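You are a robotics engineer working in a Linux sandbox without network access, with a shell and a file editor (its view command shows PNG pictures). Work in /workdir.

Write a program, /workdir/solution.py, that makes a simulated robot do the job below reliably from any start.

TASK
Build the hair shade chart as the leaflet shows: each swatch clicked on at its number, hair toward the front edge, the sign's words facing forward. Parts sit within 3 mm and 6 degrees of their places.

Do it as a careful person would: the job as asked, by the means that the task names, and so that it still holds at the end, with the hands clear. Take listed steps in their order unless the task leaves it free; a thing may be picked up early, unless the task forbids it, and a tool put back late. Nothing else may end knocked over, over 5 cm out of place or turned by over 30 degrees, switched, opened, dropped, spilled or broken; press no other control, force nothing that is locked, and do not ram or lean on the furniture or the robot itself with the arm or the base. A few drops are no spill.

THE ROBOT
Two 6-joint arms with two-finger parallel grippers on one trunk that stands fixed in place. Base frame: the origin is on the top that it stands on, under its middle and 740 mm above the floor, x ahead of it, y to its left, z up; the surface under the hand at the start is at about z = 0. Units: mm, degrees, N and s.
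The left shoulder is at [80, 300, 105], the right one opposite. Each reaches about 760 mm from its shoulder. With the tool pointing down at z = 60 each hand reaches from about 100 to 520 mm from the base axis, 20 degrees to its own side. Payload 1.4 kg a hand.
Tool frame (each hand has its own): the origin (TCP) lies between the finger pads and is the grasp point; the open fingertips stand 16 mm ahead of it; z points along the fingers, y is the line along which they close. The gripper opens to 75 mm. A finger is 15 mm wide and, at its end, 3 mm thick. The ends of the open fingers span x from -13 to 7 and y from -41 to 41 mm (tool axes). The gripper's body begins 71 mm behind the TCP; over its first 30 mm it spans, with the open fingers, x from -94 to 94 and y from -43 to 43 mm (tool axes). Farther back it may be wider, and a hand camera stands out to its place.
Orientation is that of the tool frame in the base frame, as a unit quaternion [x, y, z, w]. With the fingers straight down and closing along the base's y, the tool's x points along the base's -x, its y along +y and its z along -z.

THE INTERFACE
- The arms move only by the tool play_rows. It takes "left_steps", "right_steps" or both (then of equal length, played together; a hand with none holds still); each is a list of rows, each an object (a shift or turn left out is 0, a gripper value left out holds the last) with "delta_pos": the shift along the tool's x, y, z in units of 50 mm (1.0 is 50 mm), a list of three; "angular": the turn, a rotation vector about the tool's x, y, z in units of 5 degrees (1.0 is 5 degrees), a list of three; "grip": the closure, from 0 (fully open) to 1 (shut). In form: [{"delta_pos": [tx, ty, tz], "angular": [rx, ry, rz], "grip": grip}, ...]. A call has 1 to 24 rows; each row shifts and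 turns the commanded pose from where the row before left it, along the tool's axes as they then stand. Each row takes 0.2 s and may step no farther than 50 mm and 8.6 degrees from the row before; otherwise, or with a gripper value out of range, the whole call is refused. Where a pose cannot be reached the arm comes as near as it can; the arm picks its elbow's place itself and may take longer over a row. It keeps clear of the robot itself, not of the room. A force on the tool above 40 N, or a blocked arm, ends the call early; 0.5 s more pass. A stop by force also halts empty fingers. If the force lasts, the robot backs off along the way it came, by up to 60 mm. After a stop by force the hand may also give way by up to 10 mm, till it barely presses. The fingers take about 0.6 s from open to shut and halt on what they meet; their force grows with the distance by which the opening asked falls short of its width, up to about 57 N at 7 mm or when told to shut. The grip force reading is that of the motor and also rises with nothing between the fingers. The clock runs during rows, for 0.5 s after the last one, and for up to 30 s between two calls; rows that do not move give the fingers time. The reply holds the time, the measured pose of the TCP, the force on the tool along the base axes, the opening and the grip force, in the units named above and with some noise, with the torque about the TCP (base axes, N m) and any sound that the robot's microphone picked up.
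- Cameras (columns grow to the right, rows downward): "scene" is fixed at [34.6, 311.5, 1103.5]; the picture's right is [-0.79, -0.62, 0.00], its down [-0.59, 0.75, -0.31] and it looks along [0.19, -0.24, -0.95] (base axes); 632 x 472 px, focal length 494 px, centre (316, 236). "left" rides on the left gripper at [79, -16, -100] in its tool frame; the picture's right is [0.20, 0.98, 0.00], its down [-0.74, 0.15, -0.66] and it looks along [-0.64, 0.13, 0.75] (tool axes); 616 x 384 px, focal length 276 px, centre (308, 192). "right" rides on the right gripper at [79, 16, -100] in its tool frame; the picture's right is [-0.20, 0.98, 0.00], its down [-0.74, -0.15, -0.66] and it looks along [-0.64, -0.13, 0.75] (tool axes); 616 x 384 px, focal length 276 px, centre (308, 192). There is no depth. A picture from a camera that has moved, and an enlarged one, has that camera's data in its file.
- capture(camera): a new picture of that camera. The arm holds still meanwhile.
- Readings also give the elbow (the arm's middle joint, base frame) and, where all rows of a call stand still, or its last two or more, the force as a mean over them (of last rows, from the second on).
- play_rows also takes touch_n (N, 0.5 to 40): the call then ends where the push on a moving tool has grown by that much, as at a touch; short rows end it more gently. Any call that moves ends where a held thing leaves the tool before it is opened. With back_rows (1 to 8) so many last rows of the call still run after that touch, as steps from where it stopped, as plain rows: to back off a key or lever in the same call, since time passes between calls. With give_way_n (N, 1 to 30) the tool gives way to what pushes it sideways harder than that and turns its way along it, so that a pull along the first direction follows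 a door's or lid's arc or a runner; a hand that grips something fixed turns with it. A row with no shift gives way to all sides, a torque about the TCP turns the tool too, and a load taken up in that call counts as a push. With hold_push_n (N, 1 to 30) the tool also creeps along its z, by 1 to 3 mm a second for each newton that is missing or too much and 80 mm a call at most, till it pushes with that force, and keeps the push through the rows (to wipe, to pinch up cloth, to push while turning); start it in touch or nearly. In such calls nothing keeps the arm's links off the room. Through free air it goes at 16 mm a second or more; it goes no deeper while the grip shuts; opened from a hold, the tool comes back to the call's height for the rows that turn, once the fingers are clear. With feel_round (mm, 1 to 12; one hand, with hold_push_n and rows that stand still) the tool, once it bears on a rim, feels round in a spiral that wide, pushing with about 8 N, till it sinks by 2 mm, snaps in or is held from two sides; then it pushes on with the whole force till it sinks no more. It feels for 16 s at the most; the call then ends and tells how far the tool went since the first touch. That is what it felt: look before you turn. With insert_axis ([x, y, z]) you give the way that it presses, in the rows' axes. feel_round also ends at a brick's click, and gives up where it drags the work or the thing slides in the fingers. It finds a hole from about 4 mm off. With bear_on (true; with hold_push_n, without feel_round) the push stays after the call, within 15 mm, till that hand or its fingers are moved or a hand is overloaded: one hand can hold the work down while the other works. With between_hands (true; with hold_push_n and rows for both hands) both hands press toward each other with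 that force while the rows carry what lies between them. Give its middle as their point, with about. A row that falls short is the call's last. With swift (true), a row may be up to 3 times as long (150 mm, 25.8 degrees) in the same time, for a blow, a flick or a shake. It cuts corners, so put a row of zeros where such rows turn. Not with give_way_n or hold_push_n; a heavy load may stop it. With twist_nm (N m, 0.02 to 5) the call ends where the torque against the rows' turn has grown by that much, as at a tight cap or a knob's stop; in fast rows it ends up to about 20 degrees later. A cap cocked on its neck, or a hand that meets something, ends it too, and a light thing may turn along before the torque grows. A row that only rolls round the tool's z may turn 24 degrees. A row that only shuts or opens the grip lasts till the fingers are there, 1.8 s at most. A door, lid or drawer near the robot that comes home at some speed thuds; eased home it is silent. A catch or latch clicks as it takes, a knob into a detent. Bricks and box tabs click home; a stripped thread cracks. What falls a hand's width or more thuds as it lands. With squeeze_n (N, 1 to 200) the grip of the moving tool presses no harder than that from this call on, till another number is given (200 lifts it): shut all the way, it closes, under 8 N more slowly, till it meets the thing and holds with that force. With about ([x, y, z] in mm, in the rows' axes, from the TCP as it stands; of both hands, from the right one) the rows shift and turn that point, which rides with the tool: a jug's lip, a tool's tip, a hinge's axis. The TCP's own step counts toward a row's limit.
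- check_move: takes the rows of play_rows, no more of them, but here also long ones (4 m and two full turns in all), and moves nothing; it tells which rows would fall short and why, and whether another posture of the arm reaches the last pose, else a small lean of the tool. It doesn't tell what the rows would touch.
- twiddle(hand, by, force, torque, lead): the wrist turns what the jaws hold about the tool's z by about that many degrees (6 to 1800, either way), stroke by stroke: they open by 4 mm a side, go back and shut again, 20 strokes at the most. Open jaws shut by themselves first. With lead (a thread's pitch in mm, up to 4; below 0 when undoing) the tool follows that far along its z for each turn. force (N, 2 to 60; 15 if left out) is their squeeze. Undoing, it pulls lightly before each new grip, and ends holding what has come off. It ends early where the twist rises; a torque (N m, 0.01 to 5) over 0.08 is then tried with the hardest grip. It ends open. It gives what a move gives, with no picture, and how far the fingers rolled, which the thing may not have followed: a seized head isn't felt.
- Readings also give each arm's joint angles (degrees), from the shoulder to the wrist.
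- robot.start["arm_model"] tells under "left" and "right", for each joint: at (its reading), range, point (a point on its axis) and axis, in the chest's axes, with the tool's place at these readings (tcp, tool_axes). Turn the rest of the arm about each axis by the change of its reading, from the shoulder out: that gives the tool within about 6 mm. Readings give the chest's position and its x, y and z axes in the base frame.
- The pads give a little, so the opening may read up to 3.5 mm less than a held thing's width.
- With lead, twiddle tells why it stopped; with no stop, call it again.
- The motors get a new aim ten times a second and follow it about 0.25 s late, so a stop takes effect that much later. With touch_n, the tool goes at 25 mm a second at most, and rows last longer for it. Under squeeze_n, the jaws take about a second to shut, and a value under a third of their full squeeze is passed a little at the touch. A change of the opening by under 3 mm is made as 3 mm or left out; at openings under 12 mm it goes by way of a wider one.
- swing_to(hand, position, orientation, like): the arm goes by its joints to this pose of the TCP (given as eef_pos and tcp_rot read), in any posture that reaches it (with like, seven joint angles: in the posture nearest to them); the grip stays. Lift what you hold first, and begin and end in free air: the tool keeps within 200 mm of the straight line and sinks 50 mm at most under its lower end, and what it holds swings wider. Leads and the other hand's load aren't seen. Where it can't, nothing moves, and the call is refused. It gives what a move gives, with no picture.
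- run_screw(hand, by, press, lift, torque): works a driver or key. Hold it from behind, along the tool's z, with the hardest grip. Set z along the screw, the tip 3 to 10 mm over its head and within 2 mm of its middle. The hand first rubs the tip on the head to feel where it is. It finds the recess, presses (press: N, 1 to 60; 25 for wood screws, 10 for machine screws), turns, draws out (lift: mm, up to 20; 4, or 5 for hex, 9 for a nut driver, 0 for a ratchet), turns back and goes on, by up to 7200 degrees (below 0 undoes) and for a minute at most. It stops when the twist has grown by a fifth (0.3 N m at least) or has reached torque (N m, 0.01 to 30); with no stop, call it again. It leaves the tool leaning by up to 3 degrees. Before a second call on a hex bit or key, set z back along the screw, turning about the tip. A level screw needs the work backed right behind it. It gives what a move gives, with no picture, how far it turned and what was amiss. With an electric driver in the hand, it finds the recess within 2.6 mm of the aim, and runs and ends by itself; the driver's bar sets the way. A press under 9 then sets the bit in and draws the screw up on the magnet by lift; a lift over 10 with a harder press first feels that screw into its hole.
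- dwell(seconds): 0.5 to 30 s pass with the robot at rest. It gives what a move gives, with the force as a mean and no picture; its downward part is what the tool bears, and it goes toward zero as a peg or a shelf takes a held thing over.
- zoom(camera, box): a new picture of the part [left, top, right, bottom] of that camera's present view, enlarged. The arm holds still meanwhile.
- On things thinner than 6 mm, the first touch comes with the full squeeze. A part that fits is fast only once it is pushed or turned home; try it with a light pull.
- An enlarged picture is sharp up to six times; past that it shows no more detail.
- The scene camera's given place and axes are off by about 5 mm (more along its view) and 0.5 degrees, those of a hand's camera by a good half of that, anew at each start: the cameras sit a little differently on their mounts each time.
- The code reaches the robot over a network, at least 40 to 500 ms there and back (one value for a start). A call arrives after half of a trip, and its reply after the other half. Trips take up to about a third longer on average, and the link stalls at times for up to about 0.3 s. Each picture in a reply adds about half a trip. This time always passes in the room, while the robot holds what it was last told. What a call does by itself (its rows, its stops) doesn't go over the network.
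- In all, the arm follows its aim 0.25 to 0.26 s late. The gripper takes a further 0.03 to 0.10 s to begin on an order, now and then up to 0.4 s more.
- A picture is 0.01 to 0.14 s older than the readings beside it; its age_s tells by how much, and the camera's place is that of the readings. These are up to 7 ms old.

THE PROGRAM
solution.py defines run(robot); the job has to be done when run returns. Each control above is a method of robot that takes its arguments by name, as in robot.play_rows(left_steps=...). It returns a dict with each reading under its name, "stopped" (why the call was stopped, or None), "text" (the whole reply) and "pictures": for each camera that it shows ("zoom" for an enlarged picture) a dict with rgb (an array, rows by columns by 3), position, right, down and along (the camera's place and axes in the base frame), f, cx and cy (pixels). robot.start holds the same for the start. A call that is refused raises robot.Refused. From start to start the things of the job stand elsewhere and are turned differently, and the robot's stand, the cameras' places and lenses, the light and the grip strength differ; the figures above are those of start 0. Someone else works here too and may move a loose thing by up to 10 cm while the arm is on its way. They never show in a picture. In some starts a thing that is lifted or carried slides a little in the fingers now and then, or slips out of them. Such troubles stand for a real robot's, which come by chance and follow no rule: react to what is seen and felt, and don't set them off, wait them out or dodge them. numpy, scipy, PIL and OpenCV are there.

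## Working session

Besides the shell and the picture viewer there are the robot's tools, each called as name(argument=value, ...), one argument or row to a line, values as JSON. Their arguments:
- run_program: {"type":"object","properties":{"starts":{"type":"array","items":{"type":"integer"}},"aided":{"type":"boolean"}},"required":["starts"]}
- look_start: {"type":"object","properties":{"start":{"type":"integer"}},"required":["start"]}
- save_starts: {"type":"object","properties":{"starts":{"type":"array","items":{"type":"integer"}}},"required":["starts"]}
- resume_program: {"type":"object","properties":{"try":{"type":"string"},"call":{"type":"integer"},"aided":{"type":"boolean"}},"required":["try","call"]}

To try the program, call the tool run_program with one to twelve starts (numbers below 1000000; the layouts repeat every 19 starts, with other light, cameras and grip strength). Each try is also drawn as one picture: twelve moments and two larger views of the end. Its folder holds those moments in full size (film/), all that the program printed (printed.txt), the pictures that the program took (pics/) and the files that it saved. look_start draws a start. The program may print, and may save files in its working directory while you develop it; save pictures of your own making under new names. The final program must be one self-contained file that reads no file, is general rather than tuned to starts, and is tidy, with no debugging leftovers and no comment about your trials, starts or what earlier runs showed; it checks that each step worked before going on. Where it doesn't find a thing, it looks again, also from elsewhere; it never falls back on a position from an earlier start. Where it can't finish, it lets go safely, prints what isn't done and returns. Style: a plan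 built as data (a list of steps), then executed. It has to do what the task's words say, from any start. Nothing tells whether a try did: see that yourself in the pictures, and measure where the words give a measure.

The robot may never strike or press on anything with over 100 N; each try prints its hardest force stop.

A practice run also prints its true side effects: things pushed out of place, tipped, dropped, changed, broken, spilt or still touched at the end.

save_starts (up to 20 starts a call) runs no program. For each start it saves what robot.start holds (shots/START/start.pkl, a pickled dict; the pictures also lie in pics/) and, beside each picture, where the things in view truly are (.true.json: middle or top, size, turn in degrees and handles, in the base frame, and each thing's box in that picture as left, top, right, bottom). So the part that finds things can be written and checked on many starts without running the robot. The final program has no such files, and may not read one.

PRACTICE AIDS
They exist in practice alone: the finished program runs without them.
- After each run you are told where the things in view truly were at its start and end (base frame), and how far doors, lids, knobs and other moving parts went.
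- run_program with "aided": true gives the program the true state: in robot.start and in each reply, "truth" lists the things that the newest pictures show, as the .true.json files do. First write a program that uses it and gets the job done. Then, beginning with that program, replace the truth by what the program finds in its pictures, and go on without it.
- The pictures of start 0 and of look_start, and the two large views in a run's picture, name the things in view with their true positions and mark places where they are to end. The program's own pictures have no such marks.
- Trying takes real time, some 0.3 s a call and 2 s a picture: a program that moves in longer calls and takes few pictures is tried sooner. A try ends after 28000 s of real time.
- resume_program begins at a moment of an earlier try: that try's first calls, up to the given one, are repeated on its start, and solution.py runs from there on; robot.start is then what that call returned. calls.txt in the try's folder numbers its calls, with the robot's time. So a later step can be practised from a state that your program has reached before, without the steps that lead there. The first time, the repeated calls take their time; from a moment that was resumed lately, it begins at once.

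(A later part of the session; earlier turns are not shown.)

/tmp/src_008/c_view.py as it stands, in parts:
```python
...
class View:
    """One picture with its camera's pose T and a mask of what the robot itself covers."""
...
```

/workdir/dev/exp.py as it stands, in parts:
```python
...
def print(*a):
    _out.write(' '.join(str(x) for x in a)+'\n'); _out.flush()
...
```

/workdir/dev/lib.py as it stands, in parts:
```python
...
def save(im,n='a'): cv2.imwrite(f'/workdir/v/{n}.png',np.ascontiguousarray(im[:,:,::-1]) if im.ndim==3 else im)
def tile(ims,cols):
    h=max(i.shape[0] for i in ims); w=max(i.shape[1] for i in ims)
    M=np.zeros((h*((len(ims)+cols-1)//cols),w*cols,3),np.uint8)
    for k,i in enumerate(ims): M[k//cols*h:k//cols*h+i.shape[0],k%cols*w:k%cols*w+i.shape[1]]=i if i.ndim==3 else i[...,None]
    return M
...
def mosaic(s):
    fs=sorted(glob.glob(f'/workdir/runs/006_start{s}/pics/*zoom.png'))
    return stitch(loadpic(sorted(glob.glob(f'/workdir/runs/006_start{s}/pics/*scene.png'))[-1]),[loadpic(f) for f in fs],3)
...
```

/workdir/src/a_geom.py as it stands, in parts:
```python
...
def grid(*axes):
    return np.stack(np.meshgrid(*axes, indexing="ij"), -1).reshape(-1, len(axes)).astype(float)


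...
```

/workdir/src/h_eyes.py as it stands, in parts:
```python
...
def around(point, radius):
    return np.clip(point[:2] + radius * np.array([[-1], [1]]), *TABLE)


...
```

```bash
cd /workdir/dev; python - <<'E'
from lib import *
ims=[]
for s in (2,16):
    v=View(mosaic(s)); print(v.T[:3,3],v.f); ims.append(v.around(grid([100,620],[-520,100],[0,80]),0).rgb)
save(cv2.resize(tile(ims,2),None,fx=1.0,fy=1.0))
E
```

```text
[-446.2 -964.9 1385.9] 1945.1999999999998
[-514.1 -948.9 1418.9] 1945.1999999999998
```

View /workdir/v/a.png

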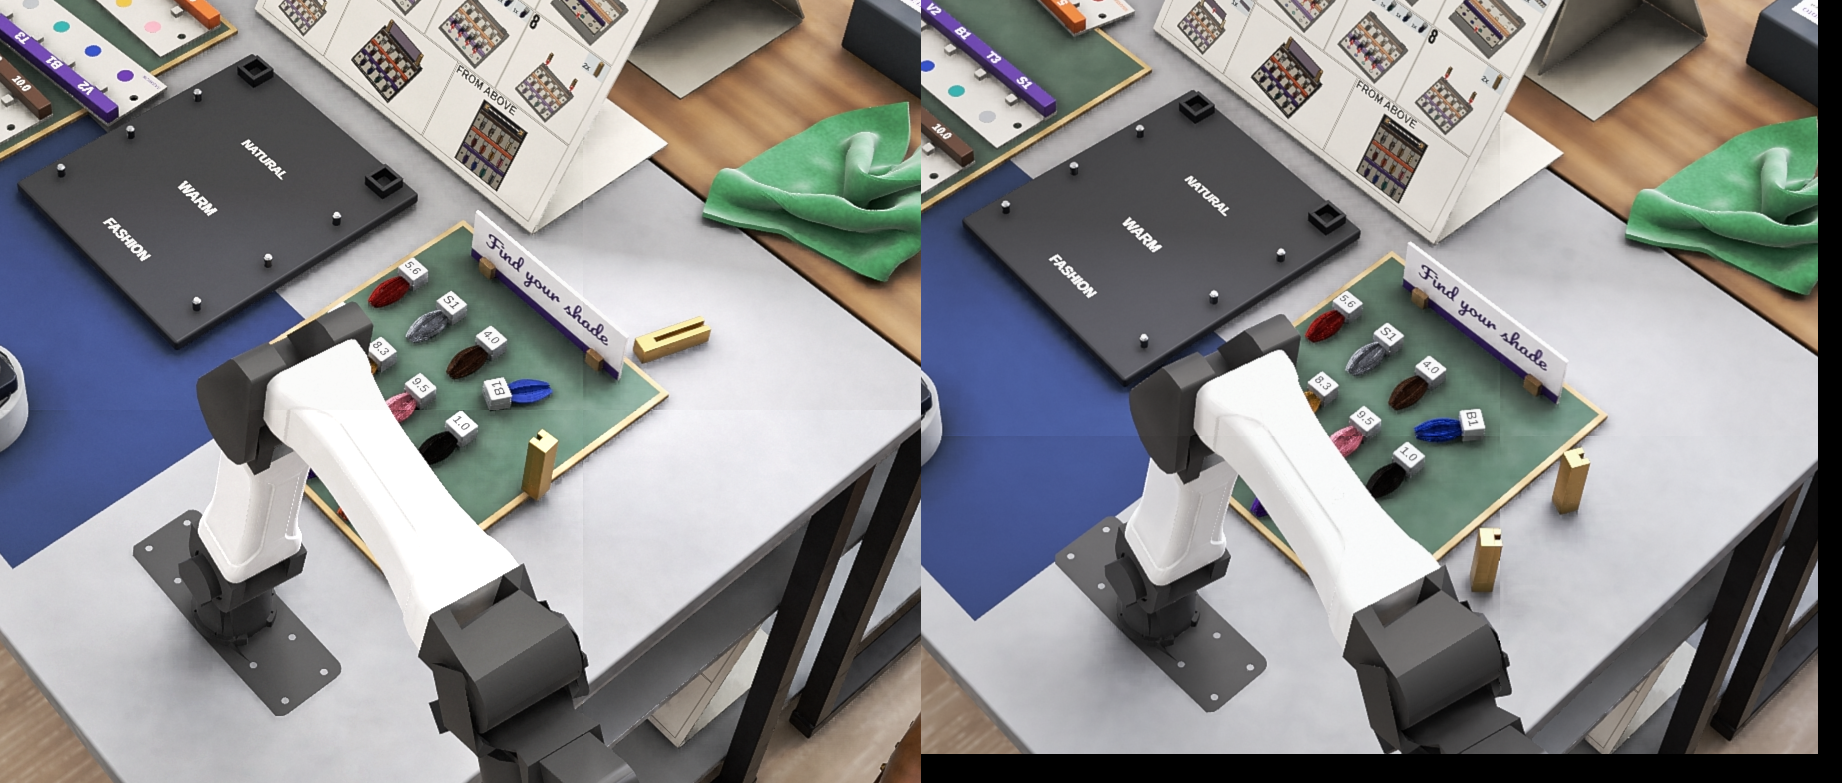

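```bash
cd /workdir && ls && wc -l src/* dev/*.py && cat mk.sh && cat dev/x1.py dev/wrap.py
```

```text
__pycache__
dev
mk.sh
mont.py
pics
runs
shots
solution.py
src
start0
v
   109 src/a_geom.py
    81 src/b_shapes.py
   257 src/c_view.py
   225 src/d_parts.py
   148 src/e_find.py
   285 src/f_arm.py
   155 src/g_plan.py
   178 src/h_eyes.py
   228 src/i_job.py
     9 dev/a.py
    19 dev/calib.py
    15 dev/e1.py
    33 dev/e2.py
    32 dev/e3.py
    15 dev/e4.py
     8 dev/ed.py
    44 dev/exp.py
    19 dev/f1.py
    24 dev/j1.py
    17 dev/j2.py
    47 dev/kin.py
    67 dev/lib.py
    18 dev/mkprints.py
    15 dev/p1.py
    17 dev/p2.py
    21 dev/p3.py
    26 dev/reach.py
    14 dev/t1.py
    27 dev/t10.py
    24 dev/t11.py
    25 dev/t12.py
    11 dev/t13.py
    14 dev/t2.py
    11 dev/t3.py
    15 dev/t4.py
    18 dev/t5.py
    14 dev/t6.py
    11 dev/t7.py
    22 dev/t8.py
    19 dev/t9.py
    29 dev/vu.py
    40 dev/wrap.py
    11 dev/x1.py
    33 dev/x2.py
  2450 total
#!/bin/bash
# dev build: mk.sh tail.py
cd /workdir; cat src/*.py dev/wrap.py dev/$1 > solution.py; python -m py_compile solution.py
def run(robot):
    _S['robot']=robot
    try:
        b=Builder(robot,make_parts()); b.get_ready()
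        for p in b.world.parts:
            b.fit(p)
            if p.name=='fashion strip': b.inspect()
        b.inspect()
        note('END',[p.name for p in b.world.loose()],[p.name for p in b.world.parts if p.clicks and not p.clicked])
        checkpoint(b,'end')
    except Exception: note(traceback.format_exc())


# ---- development harness
import os, pickle, time, traceback, glob, io
np.set_printoptions(precision=2, suppress=True, linewidth=200)
_S = dict(n=0, t=0, t0=time.time(), out=None)
def note(*a):
    if _S['out'] is None: _S['out'] = open('out.txt', 'w')
    _S['out'].write('%d %.0f ' % (_S['n'], _S['t']) + ' '.join(' '.join(str(x).split()) if isinstance(x, np.ndarray) else str(x) for x in a) + '\n'); _S['out'].flush()
def called(name, arguments, reply):
    _S['n'] += 1; _S['t'] = reply.get('t', _S['t'])
    extra = {k: v for k, v in reply.items() if not k.startswith(('left', 'right', 'chest', 'stopped in', 'stops so')) and k not in ('t', 'text', 'pictures') and v}
    if extra and (name not in ('capture', 'zoom') or 'heard' in extra): note('   !!', extra)
    with open('log.pkl', 'ab') as f: pickle.dump((_S['n'], name, arguments, {k: v for k, v in reply.items() if k != 'pictures'}), f)
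def snap(tag, v, parts, more=()):
    im = v.rgb.copy()
    for ps, bl, col in ((parts, more, (0, 255, 0)), (more, (), (255, 0, 255))):
        if ps:
            uv = v.project(v.outline(ps, bl)[0])
            for u in uv[v.shows(uv)]: cv2.circle(im, tuple(int(x) for x in np.rint(u * 16)), 8, col, -1, cv2.LINE_AA, 4)
    cv2.imwrite('s%04d_%s.jpg' % (_S['n'], tag), im[:, :, ::-1])
class _P(pickle.Pickler):
    def persistent_id(s, o):
        if o is _S.get('robot', _S): return 'robot'
        if isinstance(o, type) and globals().get(o.__name__) is o and o.__name__ != 'Rotation': return o.__name__
class _U(pickle.Unpickler):
    def persistent_load(s, k): return _S.get('robot') if k == 'robot' else globals()[k]
def checkpoint(b, tag):
    note('== CHECKPOINT', tag, 'real %.0f cpu %.0f' % (time.time() - _S['t0'], time.process_time()))
    sc = b.eyes.scene
    if sc is not None and not os.path.exists('scene.pkl'):
        c = copy.copy(sc); c.soft = None; c._edge_maps = None; c._likeness = {}; c.rgb = cv2.imencode('.jpg', sc.rgb, [1, 97])[1]; _P(open('scene.pkl', 'wb')).dump(c)
    b.eyes.scene = None
    with open('c%04d.pkl' % _S['n'], 'wb') as f: _P(f).dump(b)
    b.eyes.scene = sc
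def restore(d, n):
    b = _U(open('%s/c%04d.pkl' % (d, n), 'rb')).load()
    c = b.eyes.scene = _U(open(d + '/scene.pkl', 'rb')).load(); c.rgb = cv2.imdecode(c.rgb, 1); c.soft = cv2.GaussianBlur(c.rgb.astype(np.float32), (0, 0), 0.7)
    return b
cv2.setNumThreads(1)
```

```bash
cd /workdir && cat src/i_job.py
```

```text
# ---------------------------------------------------------------- the job

LOOKOUTS = np.array([(5, 0, 100, 68, 90, 0), (45, 5, 100, 62, 90, 30), (50, 25, 75, 70, 100, -50)], float)
PRESS_FORCES = (24, 33)


class Builder:
    def __init__(self, robot, parts):
        self.link, self.world = Link(robot), World(parts)
        self.arms = [Arm(self.link, hand) for hand in ("left", "right")]
        self.eyes = Eyes(self.link, self.arms, self.world)

    # Moving about

    def sweep(self, arm, goal, width=None):
        """Moves an arm to some joint angles, over whatever is in the way."""
        arm.anchor()
        arm.fix = np.eye(4)
        corners = route(arm, goal, self.world.relief(arm.held), width or arm.width)
        arm.play([*arm.paced(corners, 0.7 if arm.held else 1), goal], width)

    def clear_away(self, but=None):
        for arm in self.arms:
            if arm is not but and arm.q[0] > REST[0] + 5:
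                self.sweep(arm, REST)

    def travel(self, arm, T, width=None):
        self.clear_away(but=arm)
        arm.fix = np.eye(4)
        self.sweep(arm, arm.angles(T), width)

    # Looking

    def survey(self):
        """Swings both arms out of the scene camera's sight and finds everything."""
        aside = np.r_[-90, REST[1:]]
        for arm in self.arms:
            self.sweep(arm, aside)
            arm.play(arm.paced([PARKED], 1))
        try:
            self.eyes.survey()
        finally:
            for arm in self.arms:
                arm.play(arm.paced([aside, REST], 1))

    def lookouts(self):
        """Views of the table from the hands' cameras."""
        for arm, q in itertools.product(reversed(self.arms), LOOKOUTS):
            self.clear_away(but=arm)
            self.sweep(arm, q, 75)
            yield self.eyes.look(arm)

    def get_ready(self):
        self.survey()
        sign = self.world.parts[-1]
        if sign.T is not None:
            self.world.fixtures.append((HOLDER, shift(z=-sign.T[2, 3]) @ sign.T))
        for view in self.lookouts():
            snap("cal", view, self.world.shapes())  #D

    def hunt(self, thing):
        """Looks for a lost thing from the scene camera and then from the hands."""
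        self.survey()
        for view in self.lookouts() if thing.T is None else ():
            if self.eyes.find(view, thing, around(view.onto(view.c, 0), 250), self.world.floor(), 0.1):
                break

    def sight(self, arm):
        """Where the held part is over the chart, by a fresh picture."""
        view = self.eyes.look(arm, at_chart=True)
        if not view.placed:
            self.stale = True
            raise Setback("the chart is not where it was")
        self.eyes.in_hand(view, arm)

    # Handling a part

    def approach(self, thing, move):
        """Hovers over a thing and tells whether it lies as the move expects."""
        expected, tool = thing.T, thing.T @ move.grip
        self.travel(move.arm, shift(z=headroom(thing, thing.T, tool)) @ tool, max(move.width + 13, 45))
        self.eyes.examine(self.eyes.look(move.arm), thing)
        return thing.T is not None and max(gap(expected, thing.T)) < 8

    def pick(self, thing, move):
        arm, T = move.arm, thing.T @ move.grip
        T[2, 3] += max(0, 2.5 - self.world.relief(thing).clearance(app(T, finger_points(move.width + 2)), 0))
        arm.settle(shift(z=headroom(thing, thing.T, T) - 10) @ T, T, width=move.width + 13)
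        if gap(arm.tool, T)[0] > 2:
            arm.settle(T)
        arm.grip(0)
        note("  width", arm.width)  #D
        if not max(move.width - 4, 1.5) < arm.width < move.width + 2:
            raise Setback("the fingers missed it")
        hold, pinch, axis = inv(arm.tool) @ thing.T, app(move.grip, PINCH), np.abs(move.grip[:3, 1]).argmax()
        squared = rotv(np.cross(hold[:3, axis] * np.sign(hold[1, axis]), (0, 1, 0))) @ hold[:3, :3]
        arm.hold = arm.first_hold = pose(squared, app(hold, pinch) * (1, 0, 1) - squared @ pinch)
        arm.held, arm.taken_at = thing, arm.tool
        thing.clicked = self.link.clicked = False
        arm.glide(shift(z=HOVER) @ arm.tool)

    def let_go(self, arm):
        """Opens the fingers with the arm relaxed, and lifts them clear."""
        thing, rise = arm.held, HOVER
        if thing:
            thing.T, arm.held = arm.tool @ arm.hold, None
            rise = headroom(thing, thing.T, arm.tool)
        arm.play([arm.q] * 3, min(arm.width + 13, 75))
        arm.glide(shift(z=rise) @ arm.tool)

    def put_down(self, thing, move):
        arm = move.arm
        self.travel(arm, shift(z=20) @ move.target @ inv(arm.hold))
        self.eyes.in_hand(self.eyes.look(arm), arm)
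        arm.play(arm.straight([shift(z=z) @ move.target @ inv(arm.hold) for z in (12, -2)], 0.2))
        self.let_go(arm)
        thing.T = pose(move.target[:3, :3], np.r_[thing.T[:2, 3], move.target[2, 3]])

    def enter(self, arm, entry):
        """Leads the held part through one stage of its way in, again and again till it has gone in."""
        def probes(T):
            return app(arm.tool @ arm.hold, entry.probes) - app(T, entry.probes)

        for nudge in entry.nudges:
            way = self.world.base.T @ shift(*nudge) @ entry.poses
            arm.settle(shift(z=max(0, -probes(way[0])[:, 2].min())) @ arm.tool, way[0] @ inv(arm.hold))
            self.sight(arm)
            for _ in range(4):
                note("  aim", nudge, probes(way[0]))  #D
                if (np.abs(probes(way[0])[:, :2]) < entry.within).all():
                    break
                arm.settle(way[0] @ inv(arm.hold))
            way = way @ inv(arm.hold)
            arm.play([*arm.straight(way[1:], 0.1), *arm.shaken(arm.angles(way[-1]))[2:]])
            note("  DOWN", probes(self.world.seat(arm.held)), arm.reading("wrist_force"))  #D
            if probes(self.world.seat(arm.held))[:, 2].max() < entry.under:
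                return
        raise Setback("it does not go in")

    def insert(self, thing, move):
        arm = move.arm
        self.travel(arm, self.world.way_in(thing)[0] @ inv(arm.hold))
        self.sight(arm)
        for entry in thing.entries:
            self.enter(arm, entry)
        self.let_go(arm)
        thing.T = move.target
        self.eyes.examine(self.eyes.look(arm, at_chart=True), thing)
        note("  RESULT", thing.name, thing.T is not None and to_twist(inv(move.target) @ thing.T))  #D

    def press_home(self, thing, move):
        """Presses on a swatch's clip with the shut fingertips till it is heard to click."""
        arm, R = move.arm, (self.world.seat(thing) @ move.grip)[:3, :3]
        tip, top = np.array([1 - np.clip(30 * R[2, 0], -3, 3), 0, 16]), app(self.world.seat(thing), (0, 0, thing.shape.hi[2]))
        above, touching, clear = (pose(R, top + (0, 0, z) - R @ tip) for z in (5, -2.5, 18))
        for force in PRESS_FORCES:
            arm.settle(above, width=0)
            pressing = arm.angles(touching) + np.outer([0.15, 0.4, 0.7, 0.92, 1, 1, 0.7, 0.35, 0.1], arm.push(np.array([0, 0, -force]), top))
            arm.play([*arm.straight([touching], 0.1), *pressing, *map(arm.angles, (touching, above, clear))])
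            note("  pressed", force, self.link.clicked)  #D
            if self.link.clicked:
                return

    def recover(self):
        """Brings both hands into free air and empty. What is still held goes back to where it was taken."""
        for arm in self.arms:
            thing = arm.held
            if thing:
                arm.grip(0)
            if thing and arm.width < 1.5:
                thing.T = arm.held = None
            if arm.held:
                arm.glide(shift(z=max(0, 95 - app(arm.tool @ arm.hold, thing.shape.corners)[:, 2].min())) @ arm.tool)
                self.travel(arm, shift(z=HOVER) @ arm.taken_at)
                arm.glide(arm.taken_at, 0.15)
            if arm.held or self.world.relief().clearance(app(arm.tool, finger_points(arm.width)), 10) < 5:
                self.let_go(arm)

    def advance(self, thing):
        """Takes a part one move nearer to being fitted."""
        checkpoint(self, thing.name)  #D
        if thing.T is None or self.stale:
            self.stale = False
            self.hunt(thing)
        move = None if thing.T is None else next_move(self.world, self.arms, thing)
        if move is None:
            self.stale = True
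            raise Setback("it is not to be seen" if thing.T is None else "no hand can take it")
        note(" move", move.arm.hand, round(move.cost, 2), move.final, move.target[:3, 3], round(yaw_of(move.target)), round(tilt_of(move.target)), "grip", move.grip[:3, 2], app(move.grip, PINCH))  #D
        if not self.approach(thing, move):
            return
        self.link.clicked = thing.clicked
        if not self.world.in_place(thing) or thing.stuck:
            self.pick(thing, move)
            checkpoint(self, "picked")  #D
            (self.insert if move.final else self.put_down)(thing, move)
        if self.world.in_place(thing):
            if thing.clicks and not self.link.clicked:
                self.press_home(thing, move)
            thing.T, thing.clicked = self.world.seat(thing), self.link.clicked
            thing.stuck = thing.clicks and not thing.clicked
            thing.seated = not thing.stuck

    stale = False

    def fit(self, thing):
        setbacks = 0
        for _ in range(12):
            if thing.seated or setbacks > 3:
                return
            try:
                self.advance(thing)
            except Setback as trouble:
                print(f"{thing.name}: {trouble}")
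                note("SETBACK", trouble)  #D
                setbacks += 1
                self.recover()

    def inspect(self):
        self.clear_away()
        self.eyes.check_chart(self.eyes.scene_view(around(self.world.base.T[:3, 3], 170)))


def make_parts():
    return [*map(Strip, CHART), *(Swatch(row, column) for row in CHART for column in range(4)),
            Post("left post", 1), Post("right post", -1), Sign("sign")]
```

```bash
cd /workdir && cat src/a_geom.py src/b_shapes.py src/d_parts.py
```

```text
import base64
import copy
import itertools
import zlib

import cv2
import numpy as np
from scipy.optimize import least_squares, linprog
from scipy.spatial.transform import Rotation

# ---------------------------------------------------------------- rigid motions (mm, degrees)


def rotv(v):
    """Rotation matrix of a rotation vector in radians."""
    v = np.asarray(v, float)
    a = np.sqrt(v @ v)
    if a < 1e-12:
        return np.eye(3)
    x, y, z = v / a
    K = np.array([[0, -z, y], [z, 0, -x], [-y, x, 0]])
    return np.eye(3) + np.sin(a) * K + (1 - np.cos(a)) * K @ K


def logr(R):
    return Rotation.from_matrix(R[:3, :3]).as_rotvec()


def Rx(deg):
    return rotv([np.radians(deg), 0, 0])


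def Ry(deg):
    return rotv([0, np.radians(deg), 0])


def Rz(deg):
    return rotv([0, 0, np.radians(deg)])


def pose(R=None, p=(0, 0, 0)):
    T = np.eye(4)
    if R is not None:
        T[:3, :3] = R
    T[:3, 3] = p
    return T


def shift(x=0.0, y=0.0, z=0.0):
    return pose(None, (x, y, z))


def inv(T):
    return np.linalg.inv(T)


def app(T, P):
    """Points moved by a pose, or by each of a stack of poses."""
    return np.asarray(P, float) @ np.swapaxes(T[..., :3, :3], -1, -2) + (T[:3, 3] if T.ndim == 2 else T[..., None, :3, 3])


def norm(v):
    return np.linalg.norm(v, axis=-1)


def unit(v):
    return v / np.maximum(np.linalg.norm(v, axis=-1, keepdims=True), 1e-9)


def wrap(deg):
    return (deg + 180) % 360 - 180


def yaw_of(T):
    return np.degrees(np.arctan2(T[1, 0] - T[0, 1], T[0, 0] + T[1, 1]))


def tilt_of(T):
    return np.degrees(np.arccos(np.clip(T[2, 2], -1, 1)))


def gap(A, B):
    """Distance and angle between two poses."""
    return norm(A[:3, 3] - B[:3, 3]), np.degrees(norm(logr(inv(A) @ B)))


def from_twist(x):
    """Pose of six numbers: a shift and a rotation vector in degrees."""
    return pose(rotv(np.radians(x[3:])), x[:3])


def to_twist(T):
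    return np.r_[T[:3, 3], np.degrees(logr(T))]


def between(A, B, s):
    return pose(A[:3, :3] @ rotv(s * logr(inv(A) @ B)), A[:3, 3] + s * (B[:3, 3] - A[:3, 3]))


def turned_about(point, R):
    return pose(R, point - R @ point)


def grid(*axes):
    return np.stack(np.meshgrid(*axes, indexing="ij"), -1).reshape(-1, len(axes)).astype(float)


DOWN = np.diag([-1.0, 1.0, -1.0])


# ---------------------------------------------------------------- shapes of the parts
# A part's frame has x toward the chart's back, y to its left and z up from its underside.


class Shape:
    """Boxes (x0, x1, y0, y1, z0, z1) and level circles (x, y, z, r), with points on their edges.

    Lines are (points, the way they face). Soft boxes hide and obstruct like the others but have no edges to look for.
    """

    def __init__(self, boxes, circles=(), soft=(), lines=(), step=3.0, bevel=0.6):
        self.boxes = np.array(list(boxes) + list(soft), float).reshape(-1, 3, 2)
        self.lo, self.hi = self.boxes[:, :, 0].min(0), self.boxes[:, :, 1].max(0)
        self.corners = grid(*np.c_[self.lo, self.hi])
        eye, rows = np.eye(3), []
        for box in self.boxes[:len(boxes)]:
            for a, i, j in itertools.product(range(3), range(2), range(2)):
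                b, c = (a + 1) % 3, (a + 2) % 3
                lo, hi = box[a, 0] + 1.2, box[a, 1] - 1.2
                count = max(1, round(min((hi - lo) / step, 9 * np.sqrt(abs(hi - lo)) / step)))
                for s in lo + (hi - lo) * (np.arange(count) + 0.5) / count:
                    point = s * eye[a] + box[b, i] * eye[b] + box[c, j] * eye[c]
                    n1, n2 = (2 * i - 1) * eye[b], (2 * j - 1) * eye[c]
                    full = [self.holds(point + 0.2 * d, len(boxes)) for d in (n1 - n2, n2 - n1, n1 + n2)]
                    if not any(full):
                        rows.append(np.r_[point - bevel * (n1 + n2), eye[a], n1, n2, bevel])
                    elif full[2] and full[0] != full[1]:
                        rows.append(np.r_[point, eye[a], -n1 if full[0] else n1, -n2 if full[1] else n2, 0])
        for x, y, z, r in circles:
            for a in np.linspace(0, 2 * np.pi, max(12, round(6 * r / step)), endpoint=False):
                c, s = np.cos(a), np.sin(a)
                rows.append(np.r_[x + r * c, y + r * s, z, -s, c, 0, eye[2], eye[2], 0])
        for points, facing in lines:
            points = np.array(points, float)
            way = np.r_[0, np.cumsum(norm(np.diff(points, axis=0)))]
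            for s in np.arange(step / 2, way[-1], step):
                a, b = (np.array([np.interp(s + d, way, axis) for axis in points.T]) for d in (-0.3, 0.3))
                rows.append(np.r_[(a + b) / 2, unit(b - a), facing, facing, 0])
        self.edges = np.array(rows).reshape(-1, 13)

    def holds(self, point, count):
        boxes = self.boxes[:count]
        return bool(((point > boxes[:, :, 0]) & (point < boxes[:, :, 1])).all(1).any())

    def outline(self, eye):
        """Points and directions of the edges that face an eye, all in the shape's frame."""
        P, D, N1, N2, r = np.split(self.edges, [3, 6, 9, 12], axis=1)
        ray = unit(eye - P)
        f1, f2 = (ray * N1).sum(1), (ray * N2).sum(1)
        mid, side = unit(N1 + N2), unit(np.cross(ray, D))
        side *= np.sign((side * mid).sum(1))[:, None]
        crease = np.minimum(f1, f2) > 0
        P = P + r * np.where(crease[:, None], mid, side)
        seen = np.where(crease, np.minimum(f1, f2) > 0.08, np.maximum(f1, f2) > 0)
        return P[seen], D[seen], (P + 0.9 * mid)[seen]

    def hides(self, eye, P, grow=0.0):
        """Which points lie behind or within the shape, seen from an eye."""
        d = eye - P
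        d = 1 / np.where(np.abs(d) < 1e-9, 1e-9, d)[:, None]
        a = (self.boxes[:, :, 0] - grow - P[:, None]) * d
        b = (self.boxes[:, :, 1] + grow - P[:, None]) * d
        near, far = np.minimum(a, b).max(2), np.maximum(a, b).min(2)
        return ((near < far) & (far > 0) & (near < 1)).any(1)

    def distance(self, P):
        """Signed distance of points to the shape."""
        d = np.maximum(self.boxes[:, :, 0] - P[:, None], P[:, None] - self.boxes[:, :, 1])
        return (norm(np.maximum(d, 0)) + np.minimum(d.max(2), 0)).min(1)


def block(x, y, dx, dy, z0, z1):
    return (x - dx / 2, x + dx / 2, y - dy / 2, y + dy / 2, z0, z1)


def frame_of(x, y, dx, dy, wall, z0, z1):
    """The four walls of a rectangular rim."""
    return ([block(x + s * (dx - wall) / 2, y, wall, dy, z0, z1) for s in (-1, 1)]
            + [block(x, y + s * (dy - wall) / 2, dx - 2 * wall, wall, z0, z1) for s in (-1, 1)])



# ---------------------------------------------------------------- the things of the job


def ink(text):
    """Unpacks the darkness (0 to 3) of a print, row by row."""
    return np.frombuffer(zlib.decompress(base64.b64decode(text)), np.uint8).astype(float)


NUMBER_INK = ink(
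    "eNrNWO2S4yAMQ+b93/kC/pIN+XE7t712ZrdJXMBYlmwyxo8+APja7yAyJZ7L+sCu55T40SQDcsQz4JnJLaMaxtWwroohHRlvI/A2Ajqf+/hsam9t"
    "ecX7mNvLbeAN6vUOxTbhJXDjsx9CioCyHZ5ArZDM3BPBsbEF4+EIgqNg//ZNjt7fdgdGmQ1rGloDPtX2b7pb+8eia2x45tSNVXfZS91gBSGA+jgi"
    "LygRODu9EppJWRlR0J1LMuoJQ9m5ZzsRLHmwL5AZMAtT2u3FgFytGjKr9JmQi56Oz3V6tW4idfY+wikgviDfw6i/hdZzOBGFg4kURsW2BE5DtAZQ"
    "6tvfya9tmM3gI+QwrGVtZmWw4bP9MSc1yZLn4HB/edw7oxCMoupjeYXgCsD6n4ZxUKuP0AFuoDVsPYyQPoNZFIKcOw2kolHmiGo0FUZKnxu8FK2p"
    "e40q0if4GqguhEYjPVOo6vycmexc7rhklNInxAJOhqCHqCFrUfKGqpeHHb1HcdlGUlCsm0AYBgGFusHkX+faf2RdLZZ5syVjynmjGhM6HzJUy5JV"
    "BLkVsqgOC5A55exeUEoGG6aQeFEFaoUsa5b4CG9Q0l3zyh+Gi55Jlxp1TelPat9FB0ujJ1uYIojc4oaSyZHtg/pmEAZlRAHnQolCHLNciK5skfFi"
    "MOmjIsXShzJtlb4K1KebCYaGLlCEGnzu4SAio1yLiQRdACom4A6baGCPIr7ElfWspEM5oBGeRQxuz03j0DrDEIpQCU5Yko/ZKIVsj1vR+H3pE0ka"
    "gQ9LsUWkdMGZMzX4xRBfVsFLx9GQtkAldUY3iFwMNpXXGYzea6OvoVkSvaiUbkmx0hNHrGZrY5QUbYrzOzgBtEh9/5BuobU+mk7KGeG21uVLGUXl"
    "R7hKJFR8LGotYXv9cfZ2lWntwFSGtDXOQ5z5PAW9f1R1pREi49DgqkDZo57B/gdQnfLaZI1OjZnU+0xUUhTwzG0Gc5Px47JU8TPmZP9SWkN600Cd"
    "yLBXDaeBT7e0OPBisBxUpdbjVklea86p3wHyBIGfU+oP+4sNdg==").reshape(12, -1)
SIGN_INK = ink(
    "eNq1UwGOwzAIw+b/f74Yk1u6rGt3uqFKSRNsDIGIUwMRl8bV6RUC4PAZdoI5Dc4Dgi8CM3EgHuGvibmKxE6s6zpcuHiDeOAY76Toeifm55XYpCCQ"
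    "iof+C/2vYrB4Yu6CBQpXEJkMPIseJVbu9bH0Z8KMVSZ6ndfhDAVi1RZGYFet4FWz9h2K/TozmB6XpuqMCjQWvXz5pNx2YnRz0I4lONpdx1rD9F3Q"
    "kbw9K7K/Ay9gASLObHWuhBKkEVRSmY9+qINynluh1yID/bxOhTYrFrGHZzmtgcou7dHwJNlxvAKPURG+m6L6ASsm4GznDQ79etWpedf1I8OdMfmL"
    "8YvEX6nEPqE3EBsD8A8yfjvqB21vA0w=")

# The leaflet's chart, back row first: the strip's place, its rail's colour and, from the left, each shade's
# number, dot colour and hair colour. Colours are shares of white.
CHART = {
    "natural": (64, (.60, .47, .43), [
        ("1.0", (.24, .23, .24), (.10, .09, .09)), ("4.0", (.39, .30, .27), (.19, .13, .10)),
        ("7.0", (.88, .73, .51), (.61, .46, .30)), ("10.0", (1.0, .98, .92), (.82, .77, .66))]),
    "warm": (-20, (1.0, .66, .43), [
        ("5.6", (.76, .29, .28), (.37, .08, .07)), ("6.4", (.98, .52, .32), (.70, .30, .16)),
        ("8.3", (1.0, .85, .41), (.70, .49, .19)), ("9.5", (1.0, .78, .85), (.80, .48, .56))]),
    "fashion": (-104, (.58, .43, .80), [
        ("V2", (.48, .31, .79), (.21, .10, .38)), ("B1", (.30, .40, .91), (.16, .24, .58)),
        ("T3", (.31, .78, .80), (.11, .44, .45)), ("S1", (.82, .84, .88), (.42, .43, .46))]),
}
COLUMNS = (78, 26, -26, -78)
WHITE, INK, GOLD, GREEN, WOOD = (.95, .95, .95), "ink", (.62, .52, .25), (.34, .45, .37), (.80, .70, .52)
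SLATE, SOOT, PURPLE = (.40, .40, .41), (.30, .27, .27), (.22, .14, .38)
UP, FRONT = (0, 0, 1), (-1, 0, 0)
BASE_TOP, PLATE, PEG_X, SOCKET_X, SOCKET_Y, SLOT_FOOT = 16, 4.2, 13, 127.8, 100, 16
PINS = [(row[0] - 4, y) for row in CHART.values() for y in (-109, 109)]


def facing(points, normal):
    return np.c_[points, np.tile(normal, (len(points), 1))]


def coat(box, inset=2.5, step=9):
    """Points with their normals on all faces of a box."""
    box, faces = np.reshape(box, (3, 2)), []
    spans = [np.linspace(lo + inset, hi - inset, max(2, round((hi - lo) / step))) for lo, hi in box]
    for a, side in itertools.product(range(3), range(2)):
        faces.append(facing(grid(*spans[:a], [box[a, side]], *spans[a + 1:]), (2 * side - 1) * np.eye(3)[a]))
    return np.vstack(faces)


class Entry:
    """One stage of fitting a part: it is aimed at the first pose on the base and led through the others.

    The probes are points of the part. They are aimed within some millimetres in x and y, and the part has gone in
    if they end less than `under` above their final height. If not, the stage is tried again with the next nudge.
    """

    RING = np.array([(0, 0), (0, 0), (-1, 0), (0, 1), (0, -1), (1, 0), (-1.4, 1.4), (-1.4, -1.4), (1.4, 1.4), (1.4, -1.4)])
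    LINE = np.outer([0, 0, 1, -1, 0.5, -0.5, 2, -2, 1.5, -1.5, 3, -3, 4, -4], (1, 0))

    def __init__(self, poses, probes, within, under, nudges):
        self.poses, self.probes, self.within, self.under, self.nudges = np.array(poses), probes, within, under, nudges


class Thing:
    """Something on the table, with its pose T once it has been found.

    paint: (colour, points with normals). stances: the ways it can lie, of which the first `usual` are likely.
    rests: the ways it may be set down. pinches: (point, closing axis, width). seat: its place on the base.
    """

    stances = rests = [np.eye(3)]
    pinches, seat, clicks = (), None, False
    swivel, usual, proof, grip_step, rest_fee = 180, 1, 1.1, 7.5, 1

    def __init__(self, name):
        self.name, self.T, self.clues = name, None, []
        self.seated = self.clicked = self.stuck = False

    def marks(self, view, T):
        """How well the fine detail agrees with a pose: above 0 for, below 0 against."""
        return 0.0

    def twins(self):
        """The motions that leave its outer form as it is."""
        return [np.eye(4)]

    def seen_at(self, T, view):
        """Takes a new pose, turned the way that the fine detail in the last few views speaks for."""
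        clues = [(view, T)] + self.clues[:3]
        twin = max(self.twins(), key=lambda twin: sum(0.6 ** age * self.marks(v, P @ twin) for age, (v, P) in enumerate(clues)))
        self.T, self.clues = T @ twin, [(v, P @ twin) for v, P in clues]


class Base(Thing):
    swivel = 40
    shape = Shape([block(0, 0, 296, 260, 0, 14), block(0, 0, 292, 256, 14, BASE_TOP)]
                  + [wall for s in (-1, 1) for wall in frame_of(SOCKET_X, s * SOCKET_Y, 26.6, 26.6, 3.9, BASE_TOP, 28)],
                  [(x, y, z, r) for x, y in PINS for z, r in ((29, 2.6), (27.3, 4), (BASE_TOP, 4))],
                  [block(x, y, 6, 6, BASE_TOP, 28.8) for x, y in PINS], bevel=0.2)
    paint = [(SLATE, facing(grid(np.linspace(-141, 141, 8), np.linspace(-123, 123, 8), [BASE_TOP]), UP))]


class Tray(Thing):
    swivel, proof = 40, 0.85
    shape = Shape([block(0, 0, 318, 266, 0, 6)], bevel=0.3,
                  lines=[(grid([-153.6, 153.6], [-127.6, 127.6], [6])[[0, 1, 3, 2, 0]], UP)])
    paint = [(colour, facing(np.r_[grid([-x, x], np.linspace(-y, y, 7), [6]), grid(np.linspace(-x, x, 9), [-y, y], [6])], UP))
             for colour, x, y in ((GREEN, 148, 123), (WOOD, 156.3, 130.3))]


class Leaflet(Thing):
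    """Its frame lies in the leaning sheet, at the middle of the lower edge."""

    swivel, stances, proof = 20, [Ry(-60)], 0.85
    shape = Shape([(0, 300, -210, 210, -1, 0)], soft=[(0, 300, -205, 205, -9, -1)], bevel=0.1,
                  lines=[(grid([x], [-201, 201], [0]), UP) for x in (94, 182, 269)])
    paint = [(SOOT, facing(grid([25, 45, 65], [10, 40, -110, -140], [0]), UP)),
             (SLATE, facing(grid([125, 215], [151, 50, -50, -151], [0]), UP)),
             (WHITE, facing(grid([15, 50, 85, 110, 140, 195, 230], [-192, 92, 110, 192], [0]), UP))]


class Strip(Thing):
    shape = Shape([block(0, 0, 80, 240, 0, PLATE), (24.2, 40, -120, 120, PLATE, 20)]
                  + [block(PEG_X, y, 10, 10, PLATE, 11.2) for y in COLUMNS],
                  [(-4, y, PLATE, 4.5) for y in (-109, 109)] + [(-19, y, PLATE + 0.1, 9) for y in COLUMNS], bevel=0.75)
    pinches = [((32.1, y, 12.5), 0, 15.8) for y in (0, -52, 52)]
    middle = np.array([14, 0, 6])

    def __init__(self, row):
        super().__init__(row + " strip")
        x, rail, shades = CHART[row]
        self.seat = shift(x, 0, BASE_TOP)
        self.entries = [Entry([shift(z=z) @ self.seat for z in (16.5, -5)], grid([-4], [-109, 109], [0]), 1, 5, 1.6 * Entry.RING)]
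        self.paint = ([(rail, facing(grid([29, 36], [-113, -52, 0, 52, 113], [20]), UP)),
                       (WHITE, facing(grid([-34, -10], [-97, -52, 0, 52, 97], [PLATE]), UP))]
                      + [(dot, facing(grid([-23, -15], [y - 4, y + 4], [PLATE]), UP)) for y, (_, dot, _) in zip(COLUMNS, shades)])


class Swatch(Thing):
    clicks, proof = True, 1.45
    stances = [np.eye(3), Rx(90), Rx(-90), Rx(180), Ry(90)]
    rests = [np.eye(3), Ry(90)]
    shape = Shape([block(0, 0, 19, 22, 0, 17)], soft=[(-50, -17, -11, 11, 0, 14), (-17, -9, -8, 8, 0, 12)], step=1.5, bevel=0.7)
    pinches = [((x, 0, 9.5), 1, 22) for x in (-1, -4)] + [((0, 0, 8.5), 2, 17)]
    middle = np.array([-12, 0, 8])

    def __init__(self, row, column):
        x, _, shades = CHART[row]
        number, _, hair = shades[column]
        super().__init__("swatch " + number)
        self.seat = shift(x + PEG_X, COLUMNS[column], BASE_TOP + PLATE)
        self.entries = [Entry([shift(z=z) @ self.seat for z in (10.5, -7)], np.zeros((1, 3)), 0.8, 2.5, 1.4 * Entry.RING)]
        self.number = NUMBER_INK[4 * list(CHART).index(row) + column]
        self.paint = [(hair, coat((-44, -15, -8, 8, 2, 12))), (INK, facing(grid([0], [-3, 0, 3], [17]), UP)),
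                      (WHITE, coat(self.shape.boxes[0], 2))]

    def marks(self, view, T):
        return view.reads(T, grid(np.linspace(6, -6, 17), np.linspace(9, -9, 25), [17]), UP, self.number)


class Post(Thing):
    """Its slot opens toward its own -y. It goes in leaning: one corner dips into the socket and is drawn to its walls."""

    stances, usual = [np.eye(3), Ry(90)], 2
    rests = [np.eye(3)] + [Ry(90) @ Rz(turn) for turn in (0, 90, 180, 270)]
    shape = Shape([block(0, 0, 18, 18, 0, SLOT_FOOT), (-9, 9, -3, 9, SLOT_FOOT, 70),
                   (-9, -2.7, -9, -3, SLOT_FOOT, 70), (2.7, 9, -9, -3, SLOT_FOOT, 70)], step=1.8, bevel=0.7)
    paint = [(GOLD, coat(block(0, 0, 18, 18, 0, 70)))]
    pinches = [((0, 0, z), axis, 18) for z in (54, 40, 16) for axis in (0, 1)]
    middle = np.array([0, 0, 35])

    def __init__(self, name, side):
        super().__init__(name)
        socket, facing_in = shift(SOCKET_X, side * SOCKET_Y, BASE_TOP), pose(Rz(90 - 90 * side))
        self.seat = socket @ facing_in
        way = [socket @ shift(-out, side * out, z) @ turned_about((-9, 9 * side, 0), Ry(-lean) @ Rx(-side * lean)) @ facing_in
               for out, z, lean in ((-3, 15, 6), (-3, 8, 6), (5, 6, 6), (5, 3, 5), (3, 1, 1), (0, -5, 0))]
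        self.entries = [Entry(way, np.zeros((1, 3)), 1.3, 4, 1.6 * Entry.RING)]

    def twins(self):
        return [turned_about(self.middle, Rx(flip) @ Rz(turn)) for flip in (0, 180) for turn in (0, 90, 180, 270)]

    def marks(self, view, T):
        side = view.contrast(T, grid([0], [-9], np.linspace(22, 64, 8)), (0, -1, 0), (5.8, 0, 0))
        foot = view.contrast(T, grid([0], [-9], [4, 7, 10]), (0, -1, 0), (5.8, 0, 0))
        end = view.contrast(T, grid([-1, 1], [-7, -5], [70]), UP, (5.8, 0, 0))
        return 0.5 * side + 0.5 * end - 0.5 * max(foot, 0)


class Sign(Thing):
    """It goes in one corner at a time, the right one first."""

    grip_step, rest_fee = 3.75, 5
    seat = shift(SOCKET_X, 0, BASE_TOP + SLOT_FOOT)
    stances = [np.eye(3), Ry(90), Ry(-90)]
    shape = Shape([block(0, 0, 4, 192, 0, 62)], lines=[([(-2, -95, 9), (-2, 95, 9)], FRONT)], bevel=0.3)
    paint = [(PURPLE, facing(grid([-2], [-90, -50, -25, 0, 25, 50, 90], [5]), FRONT)),
             (INK, facing(grid([-2], np.linspace(-75, 75, 11), [33]), FRONT)),
             (WHITE, np.vstack([facing(grid([2 * s], np.linspace(-90, 90, 7), [18, 57]), (s, 0, 0)) for s in (-1, 1)]))]
    pinches = [((0, y, 52), 0, 4) for y in sorted(range(-70, 71, 10), key=abs)]
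    middle = np.array([0, 0, 31])

    def __init__(self, name):
        super().__init__(name)
        right, left = corners = grid([0], [-96, 96], [0])
        way = [self.seat @ shift(0, y, z) @ turned_about(right, Rx(roll))
               for y, z, roll in ((2, 57.5, 5), (2, 45, 5), (-2, 44, 4), (-2, 41, 1), (0, 30, 0), (0, -4, 0))]
        self.entries = [Entry(way[:2], [right], (0.5, 1.2), 50, 0.9 * Entry.LINE),
                        Entry(way[2:4], [left], (0.5, 1.2), 50, 0.9 * Entry.LINE),
                        Entry(way[4:], corners, 2, 4, 1.5 * Entry.RING)]

    def marks(self, view, T):
        return view.reads(T, grid([-2], np.linspace(52, 18, 18), np.linspace(88, -88, 89))[:, [0, 2, 1]], FRONT, SIGN_INK)
```

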